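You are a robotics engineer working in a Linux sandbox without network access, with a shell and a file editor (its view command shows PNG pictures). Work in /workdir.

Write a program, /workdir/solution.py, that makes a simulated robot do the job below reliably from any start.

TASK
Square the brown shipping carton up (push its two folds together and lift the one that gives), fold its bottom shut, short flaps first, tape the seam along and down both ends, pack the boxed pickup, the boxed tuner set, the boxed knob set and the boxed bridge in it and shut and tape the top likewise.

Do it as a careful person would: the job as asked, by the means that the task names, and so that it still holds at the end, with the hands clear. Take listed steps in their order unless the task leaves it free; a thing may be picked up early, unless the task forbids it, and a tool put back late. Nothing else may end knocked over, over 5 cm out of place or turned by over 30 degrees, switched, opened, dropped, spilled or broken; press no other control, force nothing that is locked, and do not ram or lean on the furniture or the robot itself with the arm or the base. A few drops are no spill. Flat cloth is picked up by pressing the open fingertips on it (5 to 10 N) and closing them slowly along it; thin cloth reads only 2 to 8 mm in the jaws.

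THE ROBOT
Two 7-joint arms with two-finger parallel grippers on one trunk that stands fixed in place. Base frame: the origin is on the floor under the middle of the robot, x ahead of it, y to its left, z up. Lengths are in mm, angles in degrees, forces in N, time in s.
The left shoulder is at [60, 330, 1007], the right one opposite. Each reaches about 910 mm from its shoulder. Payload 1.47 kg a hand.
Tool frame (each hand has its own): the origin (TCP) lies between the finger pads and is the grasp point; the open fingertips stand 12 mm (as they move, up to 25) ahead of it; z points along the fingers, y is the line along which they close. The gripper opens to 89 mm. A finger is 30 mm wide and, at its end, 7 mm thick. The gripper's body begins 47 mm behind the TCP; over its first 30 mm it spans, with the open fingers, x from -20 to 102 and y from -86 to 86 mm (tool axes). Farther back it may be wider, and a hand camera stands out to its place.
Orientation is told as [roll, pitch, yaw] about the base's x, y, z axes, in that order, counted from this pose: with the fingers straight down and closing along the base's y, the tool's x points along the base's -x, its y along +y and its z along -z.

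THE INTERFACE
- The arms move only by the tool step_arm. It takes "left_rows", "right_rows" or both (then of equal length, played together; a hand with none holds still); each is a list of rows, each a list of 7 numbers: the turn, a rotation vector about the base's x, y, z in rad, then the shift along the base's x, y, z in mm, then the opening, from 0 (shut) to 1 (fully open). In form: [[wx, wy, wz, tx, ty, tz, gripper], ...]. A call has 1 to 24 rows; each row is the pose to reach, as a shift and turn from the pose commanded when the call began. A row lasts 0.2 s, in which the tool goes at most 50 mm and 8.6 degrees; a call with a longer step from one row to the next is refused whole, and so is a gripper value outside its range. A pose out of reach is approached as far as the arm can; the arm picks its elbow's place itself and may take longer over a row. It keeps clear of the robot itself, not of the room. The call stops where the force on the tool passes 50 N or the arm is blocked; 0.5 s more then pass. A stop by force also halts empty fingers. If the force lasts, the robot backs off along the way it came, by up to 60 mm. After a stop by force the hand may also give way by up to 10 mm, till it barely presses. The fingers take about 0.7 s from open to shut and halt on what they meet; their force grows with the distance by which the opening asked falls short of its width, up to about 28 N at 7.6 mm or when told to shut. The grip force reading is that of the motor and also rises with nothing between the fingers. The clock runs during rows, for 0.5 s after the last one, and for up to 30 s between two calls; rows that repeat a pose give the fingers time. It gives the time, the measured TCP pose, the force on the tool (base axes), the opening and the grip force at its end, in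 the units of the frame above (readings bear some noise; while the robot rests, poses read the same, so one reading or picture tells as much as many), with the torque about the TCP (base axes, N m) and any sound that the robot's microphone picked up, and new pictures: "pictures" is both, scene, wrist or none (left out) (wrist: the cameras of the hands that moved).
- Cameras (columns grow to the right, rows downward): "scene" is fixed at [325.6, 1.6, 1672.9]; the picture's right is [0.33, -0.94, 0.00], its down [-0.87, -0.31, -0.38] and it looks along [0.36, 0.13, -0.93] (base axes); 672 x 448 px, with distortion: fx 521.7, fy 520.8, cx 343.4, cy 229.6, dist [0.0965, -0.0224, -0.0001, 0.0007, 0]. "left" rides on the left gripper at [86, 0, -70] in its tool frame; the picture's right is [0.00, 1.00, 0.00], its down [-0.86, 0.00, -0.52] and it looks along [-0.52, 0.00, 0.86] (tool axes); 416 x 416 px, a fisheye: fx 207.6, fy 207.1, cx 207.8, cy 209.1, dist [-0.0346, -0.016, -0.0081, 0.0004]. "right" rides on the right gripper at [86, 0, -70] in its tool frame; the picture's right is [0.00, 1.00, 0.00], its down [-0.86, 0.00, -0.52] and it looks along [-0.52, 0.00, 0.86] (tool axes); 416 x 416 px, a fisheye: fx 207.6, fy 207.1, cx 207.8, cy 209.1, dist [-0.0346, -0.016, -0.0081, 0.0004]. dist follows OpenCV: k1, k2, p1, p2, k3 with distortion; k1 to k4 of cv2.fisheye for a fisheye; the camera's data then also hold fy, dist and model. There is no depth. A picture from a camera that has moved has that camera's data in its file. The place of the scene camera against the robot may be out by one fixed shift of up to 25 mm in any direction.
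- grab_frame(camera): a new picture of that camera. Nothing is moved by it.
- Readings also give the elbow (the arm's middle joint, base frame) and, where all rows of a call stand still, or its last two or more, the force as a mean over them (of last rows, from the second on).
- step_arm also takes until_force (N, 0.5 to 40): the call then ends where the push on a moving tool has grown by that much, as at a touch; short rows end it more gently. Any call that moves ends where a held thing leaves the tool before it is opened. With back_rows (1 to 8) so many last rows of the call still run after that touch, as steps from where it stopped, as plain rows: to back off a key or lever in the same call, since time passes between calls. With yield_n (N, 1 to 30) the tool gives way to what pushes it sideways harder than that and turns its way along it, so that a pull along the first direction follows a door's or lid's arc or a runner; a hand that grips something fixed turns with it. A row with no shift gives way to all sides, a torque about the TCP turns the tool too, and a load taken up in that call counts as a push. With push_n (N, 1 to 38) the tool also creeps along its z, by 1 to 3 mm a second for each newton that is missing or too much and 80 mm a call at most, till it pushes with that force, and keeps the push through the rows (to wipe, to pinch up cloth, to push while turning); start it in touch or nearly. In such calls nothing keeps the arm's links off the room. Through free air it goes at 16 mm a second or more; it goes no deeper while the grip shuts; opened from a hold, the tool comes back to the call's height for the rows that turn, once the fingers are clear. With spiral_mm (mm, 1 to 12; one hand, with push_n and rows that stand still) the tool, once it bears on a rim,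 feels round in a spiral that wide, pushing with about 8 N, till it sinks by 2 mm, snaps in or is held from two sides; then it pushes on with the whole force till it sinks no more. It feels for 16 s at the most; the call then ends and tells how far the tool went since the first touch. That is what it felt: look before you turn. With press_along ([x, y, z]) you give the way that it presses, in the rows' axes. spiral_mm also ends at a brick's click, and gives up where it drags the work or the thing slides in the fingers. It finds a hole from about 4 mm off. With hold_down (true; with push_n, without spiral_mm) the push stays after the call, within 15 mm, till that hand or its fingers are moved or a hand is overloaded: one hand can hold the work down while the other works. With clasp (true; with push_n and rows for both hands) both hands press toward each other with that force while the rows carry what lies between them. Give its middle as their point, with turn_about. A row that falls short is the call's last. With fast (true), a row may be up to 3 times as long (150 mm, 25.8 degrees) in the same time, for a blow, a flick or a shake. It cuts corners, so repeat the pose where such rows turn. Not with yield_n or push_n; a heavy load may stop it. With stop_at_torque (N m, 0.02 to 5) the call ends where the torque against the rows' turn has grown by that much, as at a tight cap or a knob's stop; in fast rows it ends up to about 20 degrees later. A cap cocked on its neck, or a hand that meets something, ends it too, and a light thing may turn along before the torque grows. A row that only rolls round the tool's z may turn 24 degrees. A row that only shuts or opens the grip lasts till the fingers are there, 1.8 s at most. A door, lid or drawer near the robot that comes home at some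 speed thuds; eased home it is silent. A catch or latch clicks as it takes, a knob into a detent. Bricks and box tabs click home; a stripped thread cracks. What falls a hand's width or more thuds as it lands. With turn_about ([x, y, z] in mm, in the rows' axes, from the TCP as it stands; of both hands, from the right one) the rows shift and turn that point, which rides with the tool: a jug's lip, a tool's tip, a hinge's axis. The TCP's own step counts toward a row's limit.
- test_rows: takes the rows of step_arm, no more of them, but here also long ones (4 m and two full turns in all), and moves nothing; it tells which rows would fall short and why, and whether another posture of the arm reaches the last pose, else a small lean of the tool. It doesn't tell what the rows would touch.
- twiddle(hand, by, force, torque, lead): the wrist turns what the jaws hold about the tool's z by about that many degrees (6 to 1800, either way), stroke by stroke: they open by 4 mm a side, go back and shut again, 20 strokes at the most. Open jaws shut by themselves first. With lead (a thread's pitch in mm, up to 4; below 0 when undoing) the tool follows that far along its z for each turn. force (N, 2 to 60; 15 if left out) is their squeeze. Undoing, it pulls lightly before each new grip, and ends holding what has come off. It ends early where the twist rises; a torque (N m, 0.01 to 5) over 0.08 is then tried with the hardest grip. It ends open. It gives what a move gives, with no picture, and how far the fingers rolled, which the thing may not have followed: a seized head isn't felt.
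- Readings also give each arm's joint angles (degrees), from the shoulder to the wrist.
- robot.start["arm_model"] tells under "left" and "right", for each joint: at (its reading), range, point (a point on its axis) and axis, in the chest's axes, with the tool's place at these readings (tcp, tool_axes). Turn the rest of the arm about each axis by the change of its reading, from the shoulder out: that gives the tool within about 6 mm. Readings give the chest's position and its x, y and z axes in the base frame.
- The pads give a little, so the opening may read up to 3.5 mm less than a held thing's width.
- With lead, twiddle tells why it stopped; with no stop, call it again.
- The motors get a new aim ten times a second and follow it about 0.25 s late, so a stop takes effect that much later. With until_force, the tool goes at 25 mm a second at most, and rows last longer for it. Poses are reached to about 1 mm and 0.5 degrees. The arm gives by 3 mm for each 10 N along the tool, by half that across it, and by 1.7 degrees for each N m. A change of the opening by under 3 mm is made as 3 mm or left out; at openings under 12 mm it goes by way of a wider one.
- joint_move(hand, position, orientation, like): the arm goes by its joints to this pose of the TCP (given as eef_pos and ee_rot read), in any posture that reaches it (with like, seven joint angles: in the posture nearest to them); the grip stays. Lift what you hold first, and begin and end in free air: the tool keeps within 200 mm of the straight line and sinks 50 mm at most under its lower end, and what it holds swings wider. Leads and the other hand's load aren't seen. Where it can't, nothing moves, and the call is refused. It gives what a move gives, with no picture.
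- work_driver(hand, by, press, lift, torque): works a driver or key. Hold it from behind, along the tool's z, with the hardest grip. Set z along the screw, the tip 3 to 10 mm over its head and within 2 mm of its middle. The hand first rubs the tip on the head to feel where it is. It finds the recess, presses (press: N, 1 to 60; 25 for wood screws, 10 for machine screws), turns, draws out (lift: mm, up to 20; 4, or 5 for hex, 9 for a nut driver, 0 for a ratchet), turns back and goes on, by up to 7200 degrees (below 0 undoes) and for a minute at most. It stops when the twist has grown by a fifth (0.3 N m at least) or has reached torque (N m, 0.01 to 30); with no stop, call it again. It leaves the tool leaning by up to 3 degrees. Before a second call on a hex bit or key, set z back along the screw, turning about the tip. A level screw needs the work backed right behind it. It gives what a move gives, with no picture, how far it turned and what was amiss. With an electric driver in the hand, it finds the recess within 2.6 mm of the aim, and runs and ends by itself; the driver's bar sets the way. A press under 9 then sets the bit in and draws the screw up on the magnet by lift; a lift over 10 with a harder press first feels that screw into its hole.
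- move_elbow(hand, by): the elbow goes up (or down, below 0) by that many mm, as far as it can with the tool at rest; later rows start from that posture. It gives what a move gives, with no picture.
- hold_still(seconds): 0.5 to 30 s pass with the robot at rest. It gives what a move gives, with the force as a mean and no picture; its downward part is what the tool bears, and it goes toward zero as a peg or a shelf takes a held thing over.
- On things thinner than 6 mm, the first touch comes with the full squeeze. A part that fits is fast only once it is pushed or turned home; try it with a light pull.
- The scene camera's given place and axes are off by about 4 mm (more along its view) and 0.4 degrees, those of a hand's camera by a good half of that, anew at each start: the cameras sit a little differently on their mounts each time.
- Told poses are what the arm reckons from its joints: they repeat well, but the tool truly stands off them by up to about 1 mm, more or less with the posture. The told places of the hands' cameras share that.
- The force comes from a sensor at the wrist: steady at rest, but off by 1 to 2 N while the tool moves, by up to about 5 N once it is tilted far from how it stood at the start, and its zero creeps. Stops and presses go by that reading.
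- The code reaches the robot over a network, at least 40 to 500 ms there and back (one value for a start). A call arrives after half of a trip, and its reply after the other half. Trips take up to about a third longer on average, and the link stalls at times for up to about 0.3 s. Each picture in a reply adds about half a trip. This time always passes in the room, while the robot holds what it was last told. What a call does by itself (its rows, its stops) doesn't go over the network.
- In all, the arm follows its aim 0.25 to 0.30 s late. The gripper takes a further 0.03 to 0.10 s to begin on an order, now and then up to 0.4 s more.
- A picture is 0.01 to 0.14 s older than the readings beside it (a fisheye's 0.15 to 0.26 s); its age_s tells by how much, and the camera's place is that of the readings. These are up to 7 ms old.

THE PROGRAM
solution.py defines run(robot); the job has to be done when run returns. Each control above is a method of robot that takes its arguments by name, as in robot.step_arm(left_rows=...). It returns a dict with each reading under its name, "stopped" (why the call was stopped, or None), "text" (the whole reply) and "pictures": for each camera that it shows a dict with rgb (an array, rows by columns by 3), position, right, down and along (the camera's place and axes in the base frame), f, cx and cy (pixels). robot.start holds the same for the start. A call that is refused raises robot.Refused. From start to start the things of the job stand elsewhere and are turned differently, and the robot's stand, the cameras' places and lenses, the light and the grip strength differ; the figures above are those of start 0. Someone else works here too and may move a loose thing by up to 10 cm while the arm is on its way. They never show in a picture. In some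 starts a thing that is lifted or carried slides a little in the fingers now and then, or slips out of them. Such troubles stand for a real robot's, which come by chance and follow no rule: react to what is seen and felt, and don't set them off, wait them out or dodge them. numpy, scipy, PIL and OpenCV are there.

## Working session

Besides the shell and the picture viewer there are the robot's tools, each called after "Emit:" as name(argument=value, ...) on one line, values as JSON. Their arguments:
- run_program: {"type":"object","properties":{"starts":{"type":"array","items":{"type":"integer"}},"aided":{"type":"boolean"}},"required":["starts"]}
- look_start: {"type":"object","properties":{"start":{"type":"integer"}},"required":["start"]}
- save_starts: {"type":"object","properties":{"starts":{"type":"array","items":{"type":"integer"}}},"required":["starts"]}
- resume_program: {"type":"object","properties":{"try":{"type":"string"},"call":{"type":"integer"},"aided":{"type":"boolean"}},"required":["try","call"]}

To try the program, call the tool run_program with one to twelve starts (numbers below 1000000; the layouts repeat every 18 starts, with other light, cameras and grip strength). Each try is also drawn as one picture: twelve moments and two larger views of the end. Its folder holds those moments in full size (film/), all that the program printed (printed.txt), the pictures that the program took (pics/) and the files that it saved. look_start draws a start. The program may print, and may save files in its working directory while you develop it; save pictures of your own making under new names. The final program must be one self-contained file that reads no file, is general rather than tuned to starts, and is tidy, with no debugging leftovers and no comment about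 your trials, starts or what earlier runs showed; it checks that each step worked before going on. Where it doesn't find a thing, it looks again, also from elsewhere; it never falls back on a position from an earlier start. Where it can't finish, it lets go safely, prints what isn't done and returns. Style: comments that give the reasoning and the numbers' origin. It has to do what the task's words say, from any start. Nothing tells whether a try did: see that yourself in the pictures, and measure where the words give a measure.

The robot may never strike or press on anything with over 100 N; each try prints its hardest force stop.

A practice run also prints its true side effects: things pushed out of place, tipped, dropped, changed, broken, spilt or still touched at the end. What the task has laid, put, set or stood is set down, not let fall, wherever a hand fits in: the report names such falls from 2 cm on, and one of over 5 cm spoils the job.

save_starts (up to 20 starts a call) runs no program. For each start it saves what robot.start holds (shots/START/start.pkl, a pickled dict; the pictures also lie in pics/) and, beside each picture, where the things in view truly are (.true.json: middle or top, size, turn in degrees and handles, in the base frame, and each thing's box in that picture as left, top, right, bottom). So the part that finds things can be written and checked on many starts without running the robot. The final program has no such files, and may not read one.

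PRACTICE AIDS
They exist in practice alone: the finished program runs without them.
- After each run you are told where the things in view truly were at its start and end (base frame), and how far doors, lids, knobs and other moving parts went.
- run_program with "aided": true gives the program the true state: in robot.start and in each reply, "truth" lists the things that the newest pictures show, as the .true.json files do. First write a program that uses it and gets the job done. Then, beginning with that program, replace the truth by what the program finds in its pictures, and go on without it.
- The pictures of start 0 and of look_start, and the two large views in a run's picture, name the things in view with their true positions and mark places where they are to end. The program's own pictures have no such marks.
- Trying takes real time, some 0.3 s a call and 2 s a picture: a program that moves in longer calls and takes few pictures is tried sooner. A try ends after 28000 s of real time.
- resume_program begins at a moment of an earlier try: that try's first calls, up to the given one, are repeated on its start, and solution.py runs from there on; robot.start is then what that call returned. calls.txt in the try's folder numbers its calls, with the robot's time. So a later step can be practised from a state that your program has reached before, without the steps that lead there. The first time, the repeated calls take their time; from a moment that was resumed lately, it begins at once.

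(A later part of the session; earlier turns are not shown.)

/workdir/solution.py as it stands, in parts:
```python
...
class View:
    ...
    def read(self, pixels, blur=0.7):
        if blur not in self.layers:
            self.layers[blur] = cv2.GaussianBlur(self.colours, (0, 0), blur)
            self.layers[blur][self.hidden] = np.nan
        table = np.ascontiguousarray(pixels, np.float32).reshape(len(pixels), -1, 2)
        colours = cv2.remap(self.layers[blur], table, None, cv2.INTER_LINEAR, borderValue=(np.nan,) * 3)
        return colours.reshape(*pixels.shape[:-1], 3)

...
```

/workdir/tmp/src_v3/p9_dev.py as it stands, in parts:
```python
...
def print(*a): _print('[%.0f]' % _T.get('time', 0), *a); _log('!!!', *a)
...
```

```bash
cd /workdir && ./mka.sh && cp solution.py tmp/final_v5.py && rm -rf tmp/src_v5 && mkdir tmp/src_v5 && cp src/p[0-4]*.py tmp/src_v5/ && md5sum solution.py && ./py - <<'E'
import ast,re,collections
s=open('solution.py').read(); t=ast.parse(s)
names=collections.Counter(re.findall(r'[A-Za-z_]\w*',s))
defs=[n.name for n in ast.walk(t) if isinstance(n,(ast.FunctionDef,ast.ClassDef))]
consts=[x.id for n in t.body if isinstance(n,ast.Assign) for g in n.targets for x in ast.walk(g) if isinstance(x,ast.Name)]
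print('unused',[d for d in defs+consts if names[d]<2])
print('longest',max(map(len,s.split('\n'))), 'lines',s.count('\n'))
print([l.strip() for l in s.split('\n') if re.search(r'\bprint\(|\bopen\(|truth|TODO|debug|start \d|\brun \d|trial|earlier run',l)])
E
cat src/p1b_find.py | sed -n '1,125p'
```

```text
built
200e66865388705251734d1816216302  solution.py
unused ['__repr__']
longest 139 lines 2201
["print('Trying to %s: %s.' % (what, trouble))", "print('Letting go: %s.' % trouble)", "print('Stopped: %s. Not done: %s.' % (trouble, '; '.join(step[0] for step in to_do)))"]


# ------------------------------------------------------------------ finding things

REACHED = (180, -560), (1000, 480)      # corners of the area that the arms reach, with a margin
MAT_DEEP, MAT_WIDE = 225.0, 325.0       # half sizes
FLAPS = {'far': X, 'near': -X, 'left': Y, 'right': -Y}      # the way out through each flap's wall
# How far the upper flaps stand bent in: at first, with the short ones creased, with all creased, and taped.
OPEN, HALF_FOLDED, FOLDED, SHUT = (dict(zip(FLAPS, (short, short, long, long)))
                                   for short, long in ((0, 0), (60, 0), (88, 48), (90, 90)))
TAPE_HALF = 24.0


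def around(place, radius):
    return place.c[:2] - radius, place.c[:2] + radius


def best_of(fits, least):
    """The thing of the best (thing, score), or None if that score is under `least`."""
    thing, score = max(fits, key=lambda found: found[1], default=(None, 0))
    return thing if score > least else None


def mat_colour(view):
    """The grey mat shows a camera's colour cast: it is the coolest of the large areas before the robot."""
    colours = Plan([view], ((380, -250), (780, 200)), TABLE).colours.reshape(-1, 3)
    colours = colours[np.isfinite(colours[:, 0])]
    return np.median(colours[np.abs(colours[:, 1] - np.percentile(colours[:, 1], 20)) < 0.1], axis=0)


def find_mat(views):
    plan = Plan(views, REACHED, TABLE)
    return best_of(plan.match_block(ramp(-plan.warm, -0.28, -0.12), 2 * MAT_DEEP, 2 * MAT_WIDE, [0]), 0.15)


def find_leaflet(views, mat):
    """The middle of the line where the white leaflet stands behind the mat."""
    plans = [Plan([view], (mat.at(100, -400)[:2], mat.at(MAT_DEEP + 120, 450)[:2]), TABLE) for view in views]
    # Glare is white too, but not from every side.
    white = np.fmin.reduce([ramp(plan.bright - plan.warm, 0.15, 0.55) for plan in plans]) - 0.5
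    return best_of(plans[0].match(lambda e, u: [(white, (np.abs(u) < 200) & (np.abs(e - 12 * s) < 12), s) for s in (1, -1)],
                                  205, range(-20, 21, 2)), 0.45)


def flat_strokes():
    """The upper layer of the flat carton, its short panel towards +u: outline and slots.

    The long panel lies level, 12 mm up; the short one slopes down from it to 7.
    """
    def at(e, u):
        return e, u, float(np.interp(u, [30, FLAT_WIDE], [12, 7]))

    edges = [(at(-50, u), at(50, u)) for u in (-FLAT_WIDE, FLAT_WIDE)]
    for s in (1, -1):
        for reach, near, far in ((FLAT_DEEP, -176, 27), (FLAT_DEEP - 2, 32, 176)):
            corners = [at(s * 51, near), at(s * reach, near), at(s * reach, far), at(s * 51, far)]
            edges += zip(corners, corners[1:])
    return np.vstack([line(*edge) for edge in edges])


def find_flat(views, area, last=None):
    """The flat carton, with u towards its short upper panel."""
    plan = Plan(views, area, TABLE + 10)
    blocks = plan.match_block(ramp(plan.warm, 0.12, 0.28), 2 * FLAT_DEEP, 2 * FLAT_WIDE, range(-90, 90, 4), 2)
    guesses = [Place(*rough.c[:2], TABLE, wrap(rough.yaw + half)) for rough, _ in blocks for half in (0, 180)]
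    return best_of((fit_place(views, flat_strokes(), guess, 12, 4) for guess in guesses + [last] if guess), 0.36)


def flap_panel(name, angle, up=1):
    """A flap of the standing carton, bent in by `angle`; `up` is -1 for those underneath."""
    out = FLAPS[name]
    hinge, rise, long, half = ((SHORT_HINGE, SHORT_RISE, SHORT_FLAP, 72) if out[0]
                               else (LONG_HINGE, LONG_RISE, LONG_FLAP, 102))
    along = half * np.cross(Z, out)
    return hinge * out + up * rise * Z - along, 2 * along, long * (up * cos(angle) * Z - sin(angle) * out)


def carton_panels(carton, angles):
    """Walls and flaps of the standing carton, with the upper flaps at these angles."""
    walls = faces(2 * np.array([HALF_LONG, HALF_WIDE, HALF_HIGH + 1]))[:4]
    under = [flap_panel(name, 0, -1) for name in FLAPS if carton.c[2] > UPRIGHT + 1]
    return walls + under + [flap_panel(name, angle) for name, angle in angles.items()]


def find_carton(views, last, states):
    """(place, state) of the standing carton, its flaps being about as in one of these states.

    Shifted along a wall, half of the edges still match. So it is not only sought
    near its last place but also, more coarsely, as far as someone may have moved it.
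    """
    fits = []
    for state in states:
        panels = carton_panels(last, state)
        rough, _ = fit_place(views, borders(panels, 45), last, 110, 16, panels, step=9)
        for guess in (last, rough) if rough.off(last) > 10 else (last,):
            place, score = fit_place(views, borders(panels), guess, 16, 6, panels)
            fits.append(((place, state), score))
    return best_of(fits, 0.28)


def flap_angle(views, carton, angles, name):
    """How far a flap is bent in: where every view shows its free edges, and board within them."""
    others = placed(carton_panels(carton, {k: a for k, a in angles.items() if k != name}), carton.c, carton.R)
    tried = np.arange(-16, 100, 2)
    panels = placed([flap_panel(name, angle) for angle in tried], carton.c, carton.R)
    edges = np.array([np.vstack([line(c + up, c + up + along, 12), line(c + 0.3 * up, c + up, 10),
                                 line(c + along + 0.3 * up, c + along + up, 10)]) for c, along, up in panels])
    face = np.array([np.vstack([line(c + k * up, c + k * up + along, 12) for k in (0.6, 0.85)]) for c, along, up in panels])
    scores = 1.0
    for view in views:
        bright, warm, _ = np.moveaxis(view.colour(face[:, :, 1]), -1, 0)
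        scores *= np.where(view.sees(edges, others), view.contrast(edges, 1.5), 0.3).mean(axis=1)
        scores *= np.where(view.sees(face, others), ramp(warm, 0.1, 0.25) * ramp(bright, -1.5, -1.2), 1).mean(axis=1)
    # Edges behind the carton can line up by chance, so a surprise has to be clearly better.
    return int(tried[np.argmax(np.nan_to_num(scores) ** (1 / len(views)) + 0.06 * (np.abs(tried - angles[name]) < 15))])


def tape_shows(views, start, end, across):
    """Whether both edges of a strip of tape run all the way from `start` to `end`, within 10 mm."""
    edges = np.array([[line(start, end, 16) + (off + s * TAPE_HALF) * across for s in (1, -1)] for off in range(-10, 11)])
    # Glare or a finger may spoil one view or one edge, but hardly all at the same place.
    contrasts = np.nan_to_num([view.contrast(edges, 1.5) for view in views])
    return contrasts[:, contrasts.mean(axis=(0, 2, 3)).argmax()].max(axis=(0, 1)).min() > 0.25
```

Emit:
run_program(starts=[536,537,538,539,540,541,542,543,544])

```text
start 536: the program ran to its end; ended at 763 s after 361 calls; force stops 0; side effects: none; picture: runs/088_start536/film.png
truly, at the start (base frame, mm): boxed pickup middle [705.0, 253.0, 758.0], turned -5.0 degrees; brown shipping carton inside top [484.0, 194.0, 818.0], turned -114.0 degrees; boxed tuner set middle [712.0, -35.0, 757.0], turned -177.0 degrees; boxed knob set middle [775.0, 82.0, 755.0], turned -47.0 degrees; boxed bridge middle [749.0, -136.0, 754.0], turned 140.0 degrees; brown shipping carton left bottom flap middle [459.0, 238.0, 748.0], turned to 0.0 degrees (shut 90.0, open 0.0); brown shipping carton left wall middle [537.0, 204.0, 748.0], turned to 2.0 degrees (shut 90.0, open 0.0); wound copper coil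 middle [605.0, 500.0, 746.0], turned -90.0 degrees; brown shipping carton front bottom flap middle [444.0, 212.0, 742.0], turned to 0.0 degrees (shut 90.0, open 0.0); brown shipping carton left top flap middle [615.0, 170.0, 748.0], turned to 0.0 degrees (shut 90.0, open 0.0); flat ceramic magnet middle [655.0, 500.0, 743.0], turned -90.0 degrees; brown shipping carton front top flap middle [607.0, 140.0, 742.0], turned to 0.0 degrees (shut 90.0, open 0.0); steel pole piece middle [811.0, 452.0, 756.0], turned -90.0 degrees; brass baseplate middle [620.0, 630.0, 749.0], turned -90.0 degrees; steel pole piece middle [811.0, 516.0, 756.0], turned -90.0 degrees; steel pole piece middle [843.0, 452.0, 756.0], turned -90.0 degrees
truly, at the end (base frame, mm): brown shipping carton middle [458.0, 179.0, 792.0], turned -6.0 degrees; brown shipping carton right top flap middle [520.0, 94.0, 839.0], turned to 90.0 degrees (shut 90.0, open 0.0); brown shipping carton back top flap middle [450.0, 64.0, 843.0], turned to 90.3 degrees (shut 90.0, open 0.0); brown shipping carton right wall middle [558.0, 91.0, 792.0], turned to 88.2 degrees (shut 90.0, open 0.0); brown shipping carton left top flap middle [384.0, 111.0, 839.0], turned to 90.0 degrees (shut 90.0, open 0.0); brown shipping carton left wall middle [346.0, 114.0, 792.0], turned to 88.2 degrees (shut 90.0, open 0.0); brown shipping carton front top flap middle [454.0, 141.0, 843.0], turned to 90.3 degrees (shut 90.0, open 0.0); brown shipping carton back wall middle [446.0, 26.0, 792.0], turned to 91.8 degrees (shut 90.0, open 0.0); red tape gun middle [487.0, -221.0, 769.0], turned 6.0 degrees; carton leaflet middle [948.0, 98.0, 873.0], turned -94.0 degrees
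truly, parts that move: brown shipping carton left bottom flap turns from 90 (shut) to 0 (open) degrees: 0 at the start, 0 to 124.7 on the way, 89.7 at the end; brown shipping carton left wall turns from 90 (shut) to 0 (open) degrees: 2 at the start, 2 to 135 on the way, 88.2 at the end; brown shipping carton front bottom flap turns from 90 (shut) to 0 (open) degrees: 0 at the start, -1.5 to 90.3 on the way, 90 at the end; brown shipping carton left top flap turns from 90 (shut) to 0 (open) degrees: 0 at the start, -0.1 to 109.5 on the way, 90 at the end; brown shipping carton front top flap turns from 90 (shut) to 0 (open) degrees: 0 at the start, -1.5 to 90.3 on the way, 90.3 at the end; brown shipping carton back wall turns from 90 (shut) to 0 (open) degrees: 178 at the start, 45 to 178 on the way, 91.8 at the end; brown shipping carton back bottom flap turns from 90 (shut) to 0 (open) degrees: 0 at the start, -0.8 to 90.3 on the way, 90 at the end; brown shipping carton back top flap turns from 90 (shut) to 0 (open) degrees: 0 at the start, -1.3 to 90.3 on the way, 90.3 at the end

start 537: the program ran to its end; ended at 640 s after 365 calls; force stops 0; side effects: none; picture: runs/088_start537/film.png
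truly, at the start (base frame, mm): boxed pickup middle [587.0, 227.0, 758.0], turned -99.0 degrees; brown shipping carton inside top [528.0, 37.0, 818.0], turned -96.0 degrees; boxed tuner set middle [713.0, 159.0, 757.0], turned 161.0 degrees; boxed knob set middle [758.0, -66.0, 755.0], turned 126.0 degrees; boxed bridge middle [754.0, -226.0, 754.0], turned 87.0 degrees; brown shipping carton back bottom flap middle [468.0, -107.0, 751.0], turned to 0.0 degrees (shut 90.0, open 0.0); brown shipping carton back wall middle [556.0, -117.0, 751.0], turned to 178.0 degrees (shut 90.0, open 0.0); brown shipping carton left bottom flap middle [491.0, 71.0, 748.0], turned to 0.0 degrees (shut 90.0, open 0.0); wound copper coil middle [605.0, 400.0, 746.0], turned -90.0 degrees; brown shipping carton front bottom flap middle [484.0, 42.0, 742.0], turned to 0.0 degrees (shut 90.0, open 0.0); brown shipping carton left wall middle [576.0, 62.0, 748.0], turned to 2.0 degrees (shut 90.0, open 0.0); red tape gun middle [550.0, -334.0, 769.0], turned -5.0 degrees; brown shipping carton back top flap middle [644.0, -127.0, 751.0], turned to 0.0 degrees (shut 90.0, open 0.0); flat ceramic magnet middle [655.0, 400.0, 743.0], turned -90.0 degrees; brown shipping carton left top flap middle [660.0, 52.0, 748.0], turned to 0.0 degrees (shut 90.0, open 0.0); brown shipping carton front top flap middle [661.0, 22.0, 742.0], turned to 0.0 degrees (shut 90.0, open 0.0)
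truly, at the end (base frame, mm): brown shipping carton middle [509.0, 109.0, 792.0], turned -6.0 degrees; brown shipping carton right top flap middle [571.0, 24.0, 839.0], turned to 89.8 degrees (shut 90.0, open 0.0); brown shipping carton back top flap middle [501.0, -7.0, 843.0], turned to 90.1 degrees (shut 90.0, open 0.0); brown shipping carton left top flap middle [435.0, 40.0, 839.0], turned to 89.8 degrees (shut 90.0, open 0.0); brown shipping carton right wall middle [609.0, 20.0, 792.0], turned to 88.3 degrees (shut 90.0, open 0.0); brown shipping carton left wall middle [397.0, 43.0, 792.0], turned to 88.3 degrees (shut 90.0, open 0.0); brown shipping carton front top flap middle [505.0, 71.0, 843.0], turned to 90.1 degrees (shut 90.0, open 0.0); brown shipping carton back wall middle [497.0, -45.0, 792.0], turned to 91.7 degrees (shut 90.0, open 0.0); carton leaflet middle [935.0, -7.0, 873.0], turned -84.0 degrees; red tape gun middle [550.0, -335.0, 769.0], turned -4.0 degrees
truly, parts that move: brown shipping carton back bottom flap turns from 90 (shut) to 0 (open) degrees: 0 at the start, -0.5 to 90.3 on the way, 90 at the end; brown shipping carton back wall turns from 90 (shut) to 0 (open) degrees: 178 at the start, 45 to 178 on the way, 91.7 at the end; brown shipping carton left bottom flap turns from 90 (shut) to 0 (open) degrees: 0 at the start, 0 to 123.5 on the way, 89.7 at the end; brown shipping carton front bottom flap turns from 90 (shut) to 0 (open) degrees: 0 at the start, -0.5 to 90.3 on the way, 90 at the end; brown shipping carton left wall turns from 90 (shut) to 0 (open) degrees: 2 at the start, 2 to 135 on the way, 88.3 at the end; brown shipping carton back top flap turns from 90 (shut) to 0 (open) degrees: 0 at the start, -1.4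 to 90.1 on the way, 90.1 at the end; brown shipping carton left top flap turns from 90 (shut) to 0 (open) degrees: 0 at the start, 0 to 107.4 on the way, 89.8 at the end; brown shipping carton front top flap turns from 90 (shut) to 0 (open) degrees: 0 at the start, -1.4 to 90.1 on the way, 90.1 at the end

start 538: the program ran to its end; ended at 943 s after 444 calls; force stops 0; side effects: none; picture: runs/088_start538/film.png
truly, at the start (base frame, mm): boxed pickup middle [678.0, 92.0, 758.0], turned -100.0 degrees; brown shipping carton inside top [590.0, -99.0, 818.0], turned -94.0 degrees; boxed tuner set middle [801.0, -31.0, 757.0], turned -91.0 degrees; boxed knob set middle [812.0, -165.0, 755.0], turned -103.0 degrees; boxed bridge middle [777.0, -304.0, 754.0], turned -92.0 degrees; brown shipping carton back bottom flap middle [535.0, -246.0, 751.0], turned to 0.0 degrees (shut 90.0, open 0.0); brown shipping carton left bottom flap middle [552.0, -67.0, 748.0], turned to 0.0 degrees (shut 90.0, open 0.0); brown shipping carton front bottom flap middle [546.0, -96.0, 742.0], turned to 0.0 degrees (shut 90.0, open 0.0); brown shipping carton back wall middle [624.0, -252.0, 751.0], turned to 178.0 degrees (shut 90.0, open 0.0); brown shipping carton left wall middle [636.0, -72.0, 748.0], turned to 2.0 degrees (shut 90.0, open 0.0); wound copper coil middle [705.0, 300.0, 746.0], turned -90.0 degrees
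truly, at the end (base frame, mm): brown shipping carton middle [563.0, 26.0, 792.0], turned -7.0 degrees; brown shipping carton right top flap middle [625.0, -61.0, 839.0], turned to 89.8 degrees (shut 90.0, open 0.0); brown shipping carton back top flap middle [555.0, -89.0, 843.0], turned to 90.0 degrees (shut 90.0, open 0.0); brown shipping carton left top flap middle [489.0, -41.0, 839.0], turned to 89.8 degrees (shut 90.0, open 0.0); brown shipping carton right wall middle [663.0, -64.0, 792.0], turned to 87.6 degrees (shut 90.0, open 0.0); brown shipping carton left wall middle [451.0, -38.0, 792.0], turned to 87.6 degrees (shut 90.0, open 0.0); brown shipping carton front top flap middle [559.0, -12.0, 843.0], turned to 90.1 degrees (shut 90.0, open 0.0); brown shipping carton back wall middle [551.0, -127.0, 792.0], turned to 92.4 degrees (shut 90.0, open 0.0); carton leaflet middle [957.0, -85.0, 873.0], turned -89.0 degrees; red tape gun middle [662.0, -427.0, 769.0], turned 2.0 degrees
truly, parts that move: brown shipping carton back bottom flap turns from 90 (shut) to 0 (open) degrees: 0 at the start, -1.4 to 90.3 on the way, 90 at the end; brown shipping carton left bottom flap turns from 90 (shut) to 0 (open) degrees: 0 at the start, 0 to 121.8 on the way, 89.7 at the end; brown shipping carton front bottom flap turns from 90 (shut) to 0 (open) degrees: 0 at the start, -1.5 to 90.3 on the way, 90 at the end; brown shipping carton back wall turns from 90 (shut) to 0 (open) degrees: 178 at the start, 45 to 178 on the way, 92.4 at the end; brown shipping carton left wall turns from 90 (shut) to 0 (open) degrees: 2 at the start, 2 to 135 on the way, 87.6 at the end; brown shipping carton back top flap turns from 90 (shut) to 0 (open) degrees: 0 at the start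, -0.4 to 90 on the way, 90 at the end; brown shipping carton front top flap turns from 90 (shut) to 0 (open) degrees: 0 at the start, -0.6 to 90.1 on the way, 90.1 at the end; brown shipping carton left top flap turns from 90 (shut) to 0 (open) degrees: 0 at the start, 0 to 108.5 on the way, 89.8 at the end
Trying to tape the bottom: the gun has slid in the jaws.
Trying to pack the knob set: the knob set left the right hand.

start 539: the program ran to its end; ended at 787 s after 421 calls; force stops 0; side effects: none; picture: runs/088_start539/film.png
truly, at the start (base frame, mm): brown shipping carton middle [595.0, 64.0, 742.0], turned -107.0 degrees; boxed pickup middle [654.0, 246.0, 758.0], turned -99.0 degrees; brown shipping carton inside top [552.0, 77.0, 818.0], turned -107.0 degrees; boxed tuner set middle [807.0, 145.0, 757.0], turned -100.0 degrees; boxed knob set middle [790.0, 12.0, 755.0], turned 32.0 degrees; boxed bridge middle [810.0, -154.0, 754.0], turned 130.0 degrees; wound copper coil middle [705.0, 450.0, 746.0], turned -90.0 degrees; brown shipping carton back bottom flap middle [465.0, -53.0, 751.0], turned to 0.0 degrees (shut 90.0, open 0.0); brown shipping carton back wall middle [550.0, -79.0, 751.0], turned to 178.0 degrees (shut 90.0, open 0.0); flat ceramic magnet middle [755.0, 450.0, 743.0], turned -90.0 degrees; brown shipping carton left bottom flap middle [523.0, 118.0, 748.0], turned to 0.0 degrees (shut 90.0, open 0.0); brown shipping carton left wall middle [604.0, 93.0, 748.0], turned to 2.0 degrees (shut 90.0, open 0.0); brown shipping carton front bottom flap middle [510.0, 91.0, 742.0], turned to 0.0 degrees (shut 90.0, open 0.0); brown shipping carton back top flap middle [635.0, -105.0, 751.0], turned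 to 0.0 degrees (shut 90.0, open 0.0); red tape gun middle [607.0, -288.0, 769.0], turned -1.0 degrees; brass baseplate middle [720.0, 580.0, 749.0], turned -90.0 degrees
truly, at the end (base frame, mm): brown shipping carton middle [560.0, 105.0, 792.0], turned -7.0 degrees; brown shipping carton right top flap middle [621.0, 20.0, 839.0], turned to 89.8 degrees (shut 90.0, open 0.0); brown shipping carton back top flap middle [551.0, -10.0, 843.0], turned to 90.1 degrees (shut 90.0, open 0.0); brown shipping carton right wall middle [659.0, 16.0, 792.0], turned to 88.0 degrees (shut 90.0, open 0.0); brown shipping carton left top flap middle [485.0, 38.0, 839.0], turned to 89.8 degrees (shut 90.0, open 0.0); brown shipping carton left wall middle [447.0, 41.0, 792.0], turned to 88.0 degrees (shut 90.0, open 0.0); brown shipping carton front top flap middle [555.0, 68.0, 843.0], turned to 90.1 degrees (shut 90.0, open 0.0); brown shipping carton back wall middle [546.0, -48.0, 792.0], turned to 92.0 degrees (shut 90.0, open 0.0); red tape gun middle [607.0, -286.0, 769.0], turned -1.0 degrees; carton leaflet middle [1049.0, 59.0, 873.0], turned -90.0 degrees
truly, parts that move: brown shipping carton back bottom flap turns from 90 (shut) to 0 (open) degrees: 0 at the start, -0.2 to 90.3 on the way, 90 at the end; brown shipping carton back wall turns from 90 (shut) to 0 (open) degrees: 178 at the start, 45 to 178 on the way, 92 at the end; brown shipping carton left bottom flap turns from 90 (shut) to 0 (open) degrees: 0 at the start, 0 to 123.9 on the way, 89.7 at the end; brown shipping carton left wall turns from 90 (shut) to 0 (open) degrees: 2 at the start, 2 to 135 on the way, 88 at the end; brown shipping carton front bottom flap turns from 90 (shut) to 0 (open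) degrees: 0 at the start, 0 to 90.3 on the way, 90 at the end; brown shipping carton back top flap turns from 90 (shut) to 0 (open) degrees: 0 at the start, -0.7 to 90.2 on the way, 90.1 at the end; brown shipping carton left top flap turns from 90 (shut) to 0 (open) degrees: 0 at the start, 0 to 108.1 on the way, 89.8 at the end; brown shipping carton front top flap turns from 90 (shut) to 0 (open) degrees: 0 at the start, -0.1 to 90.1 on the way, 90.1 at the end
Trying to pack the tuner set: the tuner set left the left hand.
Trying to pack the knob set: the knob set is no longer where it was.

start 540: the program ran to its end; ended at 724 s after 404 calls; force stops 0; side effects: none; picture: runs/088_start540/film.png
truly, at the start (base frame, mm): boxed pickup middle [758.0, 323.0, 758.0], turned 79.0 degrees; brown shipping carton inside top [570.0, 120.0, 818.0], turned -90.0 degrees; boxed tuner set middle [822.0, 186.0, 757.0], turned -99.0 degrees; boxed knob set middle [638.0, 279.0, 755.0], turned 81.0 degrees; boxed bridge middle [824.0, -74.0, 754.0], turned 12.0 degrees; brown shipping carton back bottom flap middle [526.0, -30.0, 751.0], turned to 0.0 degrees (shut 90.0, open 0.0); brown shipping carton back wall middle [615.0, -30.0, 751.0], turned to 178.0 degrees (shut 90.0, open 0.0); red tape gun middle [614.0, -232.0, 769.0], turned 0.0 degrees; brown shipping carton left bottom flap middle [530.0, 150.0, 748.0], turned to 0.0 degrees (shut 90.0, open 0.0); brown shipping carton front bottom flap middle [526.0, 120.0, 742.0], turned to 0.0 degrees (shut 90.0, open 0.0); brown shipping carton back top flap middle [704.0, -30.0, 751.0], turned to 0.0 degrees (shut 90.0, open 0.0); brown shipping carton left wall middle [615.0, 150.0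, 748.0], turned to 2.0 degrees (shut 90.0, open 0.0)
truly, at the end (base frame, mm): brown shipping carton middle [565.0, 138.0, 792.0], turned -8.0 degrees; brown shipping carton right top flap middle [624.0, 52.0, 839.0], turned to 89.9 degrees (shut 90.0, open 0.0); brown shipping carton back top flap middle [552.0, 23.0, 843.0], turned to 90.1 degrees (shut 90.0, open 0.0); brown shipping carton right wall middle [662.0, 47.0, 792.0], turned to 88.5 degrees (shut 90.0, open 0.0); brown shipping carton left top flap middle [488.0, 72.0, 839.0], turned to 89.9 degrees (shut 90.0, open 0.0); brown shipping carton left wall middle [450.0, 77.0, 792.0], turned to 88.5 degrees (shut 90.0, open 0.0); brown shipping carton front top flap middle [559.0, 100.0, 843.0], turned to 90.2 degrees (shut 90.0, open 0.0); brown shipping carton back wall middle [547.0, -14.0, 792.0], turned to 91.5 degrees (shut 90.0, open 0.0); red tape gun middle [613.0, -231.0, 769.0], turned 0.0 degrees; carton leaflet middle [1004.0, 30.0, 873.0], turned -90.0 degrees
truly, parts that move: brown shipping carton back bottom flap turns from 90 (shut) to 0 (open) degrees: 0 at the start, -0.2 to 90.3 on the way, 90 at the end; brown shipping carton back wall turns from 90 (shut) to 0 (open) degrees: 178 at the start, 45 to 178 on the way, 91.5 at the end; brown shipping carton left bottom flap turns from 90 (shut) to 0 (open) degrees: 0 at the start, 0 to 123.6 on the way, 89.7 at the end; brown shipping carton front bottom flap turns from 90 (shut) to 0 (open) degrees: 0 at the start, 0 to 90.3 on the way, 90 at the end; brown shipping carton back top flap turns from 90 (shut) to 0 (open) degrees: 0 at the start, -0.9 to 90.2 on the way, 90.1 at the end; brown shipping carton left wall turns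 from 90 (shut) to 0 (open) degrees: 2 at the start, 2 to 135 on the way, 88.5 at the end; brown shipping carton left top flap turns from 90 (shut) to 0 (open) degrees: 0 at the start, 0 to 108.1 on the way, 89.9 at the end; brown shipping carton front top flap turns from 90 (shut) to 0 (open) degrees: 0 at the start, -0.9 to 90.2 on the way, 90.2 at the end
Trying to pack the bridge: the bridge left the right hand.

start 541: the program ran to its end; ended at 649 s after 355 calls; force stops 0; side effects: none; picture: runs/088_start541/film.png
truly, at the start (base frame, mm): boxed pickup middle [736.0, 195.0, 758.0], turned -135.0 degrees; brown shipping carton inside top [492.0, 23.0, 818.0], turned -114.0 degrees; boxed tuner set middle [604.0, 268.0, 757.0], turned -77.0 degrees; boxed knob set middle [732.0, 52.0, 755.0], turned 118.0 degrees; boxed bridge middle [710.0, -127.0, 754.0], turned -95.0 degrees; brown shipping carton back wall middle [471.0, -132.0, 751.0], turned to 178.0 degrees (shut 90.0, open 0.0); brown shipping carton back bottom flap middle [390.0, -95.0, 751.0], turned to 0.0 degrees (shut 90.0, open 0.0); brown shipping carton back top flap middle [552.0, -168.0, 751.0], turned to 0.0 degrees (shut 90.0, open 0.0); red tape gun middle [578.0, -278.0, 769.0], turned 1.0 degrees; brown shipping carton left bottom flap middle [468.0, 67.0, 748.0], turned to 0.0 degrees (shut 90.0, open 0.0); wound copper coil middle [605.0, 450.0, 746.0], turned -90.0 degrees; brown shipping carton front bottom flap middle [452.0, 42.0, 742.0], turned to 0.0 degrees (shut 90.0, open 0.0); brown shipping carton left wall middle [545.0, 32.0, 748.0], turned to 2.0 degrees (shut 90.0, open 0.0); brown shipping carton front top flap middle [614.0, -32.0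, 742.0], turned to 0.0 degrees (shut 90.0, open 0.0); flat ceramic magnet middle [655.0, 450.0, 743.0], turned -90.0 degrees; brown shipping carton left top flap middle [622.0, -3.0, 748.0], turned to 0.0 degrees (shut 90.0, open 0.0)
truly, at the end (base frame, mm): brown shipping carton middle [504.0, 120.0, 792.0], turned -5.0 degrees; brown shipping carton right top flap middle [568.0, 36.0, 839.0], turned to 90.0 degrees (shut 90.0, open 0.0); brown shipping carton back top flap middle [499.0, 4.0, 843.0], turned to 90.1 degrees (shut 90.0, open 0.0); brown shipping carton right wall middle [607.0, 34.0, 792.0], turned to 88.2 degrees (shut 90.0, open 0.0); brown shipping carton left top flap middle [432.0, 50.0, 839.0], turned to 90.0 degrees (shut 90.0, open 0.0); brown shipping carton left wall middle [394.0, 52.0, 792.0], turned to 88.2 degrees (shut 90.0, open 0.0); brown shipping carton front top flap middle [501.0, 82.0, 843.0], turned to 90.3 degrees (shut 90.0, open 0.0); brown shipping carton back wall middle [496.0, -34.0, 792.0], turned to 91.8 degrees (shut 90.0, open 0.0); red tape gun middle [577.0, -278.0, 769.0], turned 2.0 degrees; carton leaflet middle [940.0, -26.0, 873.0], turned -86.0 degrees
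truly, parts that move: brown shipping carton back wall turns from 90 (shut) to 0 (open) degrees: 178 at the start, 45 to 178 on the way, 91.8 at the end; brown shipping carton back bottom flap turns from 90 (shut) to 0 (open) degrees: 0 at the start, -0.8 to 90.3 on the way, 90 at the end; brown shipping carton back top flap turns from 90 (shut) to 0 (open) degrees: 0 at the start, -0.6 to 90.1 on the way, 90.1 at the end; brown shipping carton left bottom flap turns from 90 (shut) to 0 (open) degrees: 0 at the start, 0 to 123.3 on the way, 89.7 at the end; brown shipping carton front bottom flap turns from 90 (shut) to 0 (open) degrees: 0 at the start, -2.7 to 90.3 on the way, 90 at the end; brown shipping carton left wall turns from 90 (shut) to 0 (open) degrees: 2 at the start, 2 to 135 on the way, 88.2 at the end; brown shipping carton front top flap turns from 90 (shut) to 0 (open) degrees: 0 at the start, -0.3 to 90.3 on the way, 90.3 at the end; brown shipping carton left top flap turns from 90 (shut) to 0 (open) degrees: 0 at the start, 0 to 108.1 on the way, 90 at the end
Trying to pack the tuner set: the jaws did not find the tuner set.

start 542: the program ran to its end; ended at 767 s after 344 calls; force stops 0; side effects: none; picture: runs/088_start542/film.png
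truly, at the start (base frame, mm): boxed pickup middle [536.0, 107.0, 758.0], turned -160.0 degrees; brown shipping carton inside top [432.0, -124.0, 818.0], turned -82.0 degrees; boxed tuner set middle [686.0, 133.0, 757.0], turned -130.0 degrees; boxed knob set middle [726.0, -194.0, 755.0], turned 38.0 degrees; boxed bridge middle [756.0, -336.0, 754.0], turned -128.0 degrees; brown shipping carton back bottom flap middle [409.0, -279.0, 751.0], turned to 0.0 degrees (shut 90.0, open 0.0); brown shipping carton back wall middle [497.0, -266.0, 751.0], turned to 178.0 degrees (shut 90.0, open 0.0); brown shipping carton front bottom flap middle [388.0, -130.0, 742.0], turned to 0.0 degrees (shut 90.0, open 0.0); brown shipping carton left bottom flap middle [388.0, -100.0, 748.0], turned to 0.0 degrees (shut 90.0, open 0.0); brown shipping carton left wall middle [472.0, -88.0, 748.0], turned to 2.0 degrees (shut 90.0, open 0.0); brown shipping carton back top flap middle [585.0, -254.0, 751.0], turned to 0.0 degrees (shut 90.0, open 0.0); brown shipping carton left top flap middle [556.0, -76.0, 748.0], turned to 0.0 degrees (shut 90.0, open 0.0); brown shipping carton front top flap middle [564.0, -106.0, 742.0], turned to 0.0 degrees (shut 90.0, open 0.0); red tape gun middle [528.0, -424.0, 769.0], turned -8.0 degrees; wound copper coil middle [605.0, 300.0, 746.0], turned -90.0 degrees; flat ceramic magnet middle [655.0, 300.0, 743.0], turned -90.0 degrees
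truly, at the end (base frame, mm): brown shipping carton middle [529.0, -3.0, 792.0], turned 0.0 degrees; brown shipping carton right top flap middle [599.0, -82.0, 839.0], turned to 90.0 degrees (shut 90.0, open 0.0); brown shipping carton front top flap middle [529.0, -42.0, 843.0], turned to 90.3 degrees (shut 90.0, open 0.0); brown shipping carton right wall middle [638.0, -81.0, 792.0], turned to 88.3 degrees (shut 90.0, open 0.0); brown shipping carton left top flap middle [462.0, -79.0, 839.0], turned to 90.0 degrees (shut 90.0, open 0.0); brown shipping carton left wall middle [424.0, -80.0, 792.0], turned to 88.3 degrees (shut 90.0, open 0.0); brown shipping carton back top flap middle [533.0, -119.0, 843.0], turned to 90.2 degrees (shut 90.0, open 0.0); brown shipping carton back wall middle [532.0, -157.0, 792.0], turned to 91.7 degrees (shut 90.0, open 0.0); carton leaflet middle [951.0, -148.0, 873.0], turned -94.0 degrees; steel pole piece middle [811.0, 252.0, 756.0], turned -90.0 degrees; flat ceramic magnet middle [655.0, 300.0, 743.0], turned -90.0 degrees; wound copper coil middle [605.0, 300.0, 746.0], turned -90.0 degrees; steel pole piece middle [843.0, 252.0, 756.0], turned -90.0 degrees; steel pole piece middle [811.0, 284.0, 756.0], turned -90.0 degrees; steel pole piece middle [843.0, 284.0, 756.0], turned -90.0 degrees; steel pole piece middle [811.0, 316.0, 756.0], turned -90.0 degrees
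truly, parts that move: brown shipping carton back bottom flap turns from 90 (shut) to 0 (open) degrees: 0 at the start, -1.4 to 90.3 on the way, 90 at the end; brown shipping carton back wall turns from 90 (shut) to 0 (open) degrees: 178 at the start, 45 to 178 on the way, 91.7 at the end; brown shipping carton front bottom flap turns from 90 (shut) to 0 (open) degrees: 0 at the start, -1.5 to 90.3 on the way, 90 at the end; brown shipping carton left bottom flap turns from 90 (shut) to 0 (open) degrees: 0 at the start, 0 to 122.6 on the way, 89.7 at the end; brown shipping carton left wall turns from 90 (shut) to 0 (open) degrees: 2 at the start, 2 to 135 on the way, 88.3 at the end; brown shipping carton back top flap turns from 90 (shut) to 0 (open) degrees: 0 at the start, -1 to 90.3 on the way, 90.2 at the end; brown shipping carton left top flap turns from 90 (shut) to 0 (open) degrees: 0 at the start, 0 to 109.1 on the way, 90 at the end; brown shipping carton front top flap turns from 90 (shut) to 0 (open) degrees: 0 at the start, 0 to 90.3 on the way, 90.3 at the end

start 543: the program ran to its end; ended at 685 s after 355 calls; force stops 0; side effects: none; picture: runs/088_start543/film.png
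truly, at the start (base frame, mm): boxed pickup middle [625.0, 247.0, 758.0], turned -153.0 degrees; brown shipping carton inside top [365.0, 166.0, 818.0], turned -102.0 degrees; boxed tuner set middle [688.0, 113.0, 757.0], turned 88.0 degrees; boxed knob set middle [555.0, -66.0, 755.0], turned 111.0 degrees; boxed bridge middle [694.0, -188.0, 754.0], turned -118.0 degrees; brown shipping carton back top flap middle [466.0, -7.0, 751.0], turned to 0.0 degrees (shut 90.0, open 0.0); red tape gun middle [396.0, -257.0, 769.0], turned -4.0 degrees; brown shipping carton back wall middle [379.0, 11.0, 751.0], turned to 178.0 degrees (shut 90.0, open 0.0); brown shipping carton left wall middle [415.0, 187.0, 748.0], turned to 2.0 degrees (shut 90.0, open 0.0); brown shipping carton left bottom flap middle [332.0, 204.0, 748.0], turned to 0.0 degrees (shut 90.0, open 0.0); brown shipping carton front bottom flap middle [322.0, 175.0, 742.0], turned to 0.0 degrees (shut 90.0, open 0.0); brown shipping carton left top flap middle [498.0, 170.0, 748.0], turned to 0.0 degrees (shut 90.0, open 0.0); brown shipping carton front top flap middle [496.0, 139.0, 742.0], turned to 0.0 degrees (shut 90.0, open 0.0); brown shipping carton back bottom flap middle [292.0, 29.0, 751.0], turned to 0.0 degrees (shut 90.0, open 0.0); wound copper coil middle [505.0, 450.0, 746.0], turned -90.0 degrees; flat ceramic magnet middle [555.0, 450.0, 743.0], turned -90.0 degrees
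truly, at the end (base frame, mm): brown shipping carton middle [426.0, 193.0, 792.0], turned -1.0 degrees; boxed knob set middle [497.0, -9.0, 755.0], turned -127.0 degrees; brown shipping carton right top flap middle [495.0, 114.0, 839.0], turned to 89.8 degrees (shut 90.0, open 0.0); brown shipping carton back top flap middle [428.0, 78.0, 843.0], turned to 90.0 degrees (shut 90.0, open 0.0); brown shipping carton right wall middle [533.0, 114.0, 792.0], turned to 88.2 degrees (shut 90.0, open 0.0); brown shipping carton left top flap middle [358.0, 119.0, 839.0], turned to 89.8 degrees (shut 90.0, open 0.0); brown shipping carton left wall middle [320.0, 118.0, 792.0], turned to 88.2 degrees (shut 90.0, open 0.0); brown shipping carton front top flap middle [425.0, 155.0, 843.0], turned to 90.1 degrees (shut 90.0, open 0.0); brown shipping carton back wall middle [427.0, 40.0, 792.0], turned to 91.8 degrees (shut 90.0, open 0.0); carton leaflet middle [853.0, 94.0, 873.0], turned -90.0 degrees; red tape gun middle [395.0, -258.0, 769.0], turned -4.0 degrees; steel pole piece middle [711.0, 402.0, 756.0], turned -90.0 degrees
truly, parts that move: brown shipping carton back top flap turns from 90 (shut) to 0 (open) degrees: 0 at the start, -1 to 90.1 on the way, 90 at the end; brown shipping carton back wall turns from 90 (shut) to 0 (open) degrees: 178 at the start, 45 to 178 on the way, 91.8 at the end; brown shipping carton left wall turns from 90 (shut) to 0 (open) degrees: 2 at the start, 2 to 135 on the way, 88.2 at the end; brown shipping carton left bottom flap turns from 90 (shut) to 0 (open) degrees: 0 at the start, 0 to 123.8 on the way, 89.7 at the end; brown shipping carton front bottom flap turns from 90 (shut) to 0 (open) degrees: 0 at the start, 0 to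 90.3 on the way, 90 at the end; brown shipping carton left top flap turns from 90 (shut) to 0 (open) degrees: 0 at the start, 0 to 108.8 on the way, 89.8 at the end; brown shipping carton front top flap turns from 90 (shut) to 0 (open) degrees: 0 at the start, -0.5 to 90.1 on the way, 90.1 at the end; brown shipping carton back bottom flap turns from 90 (shut) to 0 (open) degrees: 0 at the start, -0.1 to 90.3 on the way, 90 at the end
Trying to pack the knob set: the knob set left the right hand.

start 544: the program ran to its end; ended at 657 s after 357 calls; force stops 0; side effects: none; picture: runs/088_start544/film.png
truly, at the start (base frame, mm): brown shipping carton middle [569.0, 23.0, 742.0], turned 98.0 degrees; boxed pickup middle [758.0, 165.0, 758.0], turned -164.0 degrees; brown shipping carton inside top [613.0, 30.0, 818.0], turned 98.0 degrees; boxed tuner set middle [781.0, -78.0, 757.0], turned -122.0 degrees; boxed knob set middle [564.0, -168.0, 755.0], turned 90.0 degrees; boxed bridge middle [670.0, -233.0, 754.0], turned -12.0 degrees; red tape gun middle [585.0, -388.0, 769.0], turned -4.0 degrees; brown shipping carton back top flap middle [460.0, 159.0, 751.0], turned to 0.0 degrees (shut 90.0, open 0.0); brown shipping carton back wall middle [548.0, 172.0, 751.0], turned to 178.0 degrees (shut 90.0, open 0.0); brown shipping carton back bottom flap middle [636.0, 184.0, 751.0], turned to 0.0 degrees (shut 90.0, open 0.0); brown shipping carton left top flap middle [489.0, -19.0, 748.0], turned to 0.0 degrees (shut 90.0, open 0.0); brown shipping carton left wall middle [573.0, -6.0, 748.0], turned to 2.0 degrees (shut 90.0, open 0.0); brown shipping carton front top flap middle [481.0, 11.0, 742.0], turned to 0.0 degrees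 (shut 90.0, open 0.0); wound copper coil middle [655.0, 350.0, 746.0], turned -90.0 degrees; brown shipping carton left bottom flap middle [657.0, 6.0, 748.0], turned to 0.0 degrees (shut 90.0, open 0.0); brown shipping carton front bottom flap middle [657.0, 36.0, 742.0], turned to 0.0 degrees (shut 90.0, open 0.0)
truly, at the end (base frame, mm): brown shipping carton middle [500.0, -44.0, 792.0], turned 174.0 degrees; brown shipping carton left top flap middle [574.0, 25.0, 839.0], turned to 89.9 degrees (shut 90.0, open 0.0); brown shipping carton front top flap middle [504.0, -6.0, 843.0], turned to 90.1 degrees (shut 90.0, open 0.0); brown shipping carton left wall middle [612.0, 22.0, 792.0], turned to 87.9 degrees (shut 90.0, open 0.0); brown shipping carton right top flap middle [437.0, 42.0, 839.0], turned to 89.9 degrees (shut 90.0, open 0.0); brown shipping carton right wall middle [399.0, 45.0, 792.0], turned to 87.9 degrees (shut 90.0, open 0.0); brown shipping carton back top flap middle [507.0, 72.0, 843.0], turned to 90.3 degrees (shut 90.0, open 0.0); brown shipping carton back wall middle [511.0, 110.0, 792.0], turned to 92.1 degrees (shut 90.0, open 0.0); carton leaflet middle [965.0, -81.0, 873.0], turned -84.0 degrees; red tape gun middle [586.0, -386.0, 769.0], turned -4.0 degrees
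truly, parts that move: brown shipping carton back top flap turns from 90 (shut) to 0 (open) degrees: 0 at the start, 0 to 90.3 on the way, 90.3 at the end; brown shipping carton back wall turns from 90 (shut) to 0 (open) degrees: 178 at the start, 45 to 178 on the way, 92.1 at the end; brown shipping carton back bottom flap turns from 90 (shut) to 0 (open) degrees: 0 at the start, -0.2 to 90.3 on the way, 90 at the end; brown shipping carton left top flap turns from 90 (shut) to 0 (open) degrees: 0 at the start, 0 to 110.4 on the way, 89.9 at the end; brown shipping carton left wall turns from 90 (shut) to 0 (open) degrees: 2 at the start, 2 to 135 on the way, 87.9 at the end; brown shipping carton front top flap turns from 90 (shut) to 0 (open) degrees: 0 at the start, -2.1 to 90.1 on the way, 90.1 at the end; brown shipping carton left bottom flap turns from 90 (shut) to 0 (open) degrees: 0 at the start, 0 to 121.5 on the way, 89.7 at the end; brown shipping carton front bottom flap turns from 90 (shut) to 0 (open) degrees: 0 at the start, -0.2 to 90.3 on the way, 90 at the end
```

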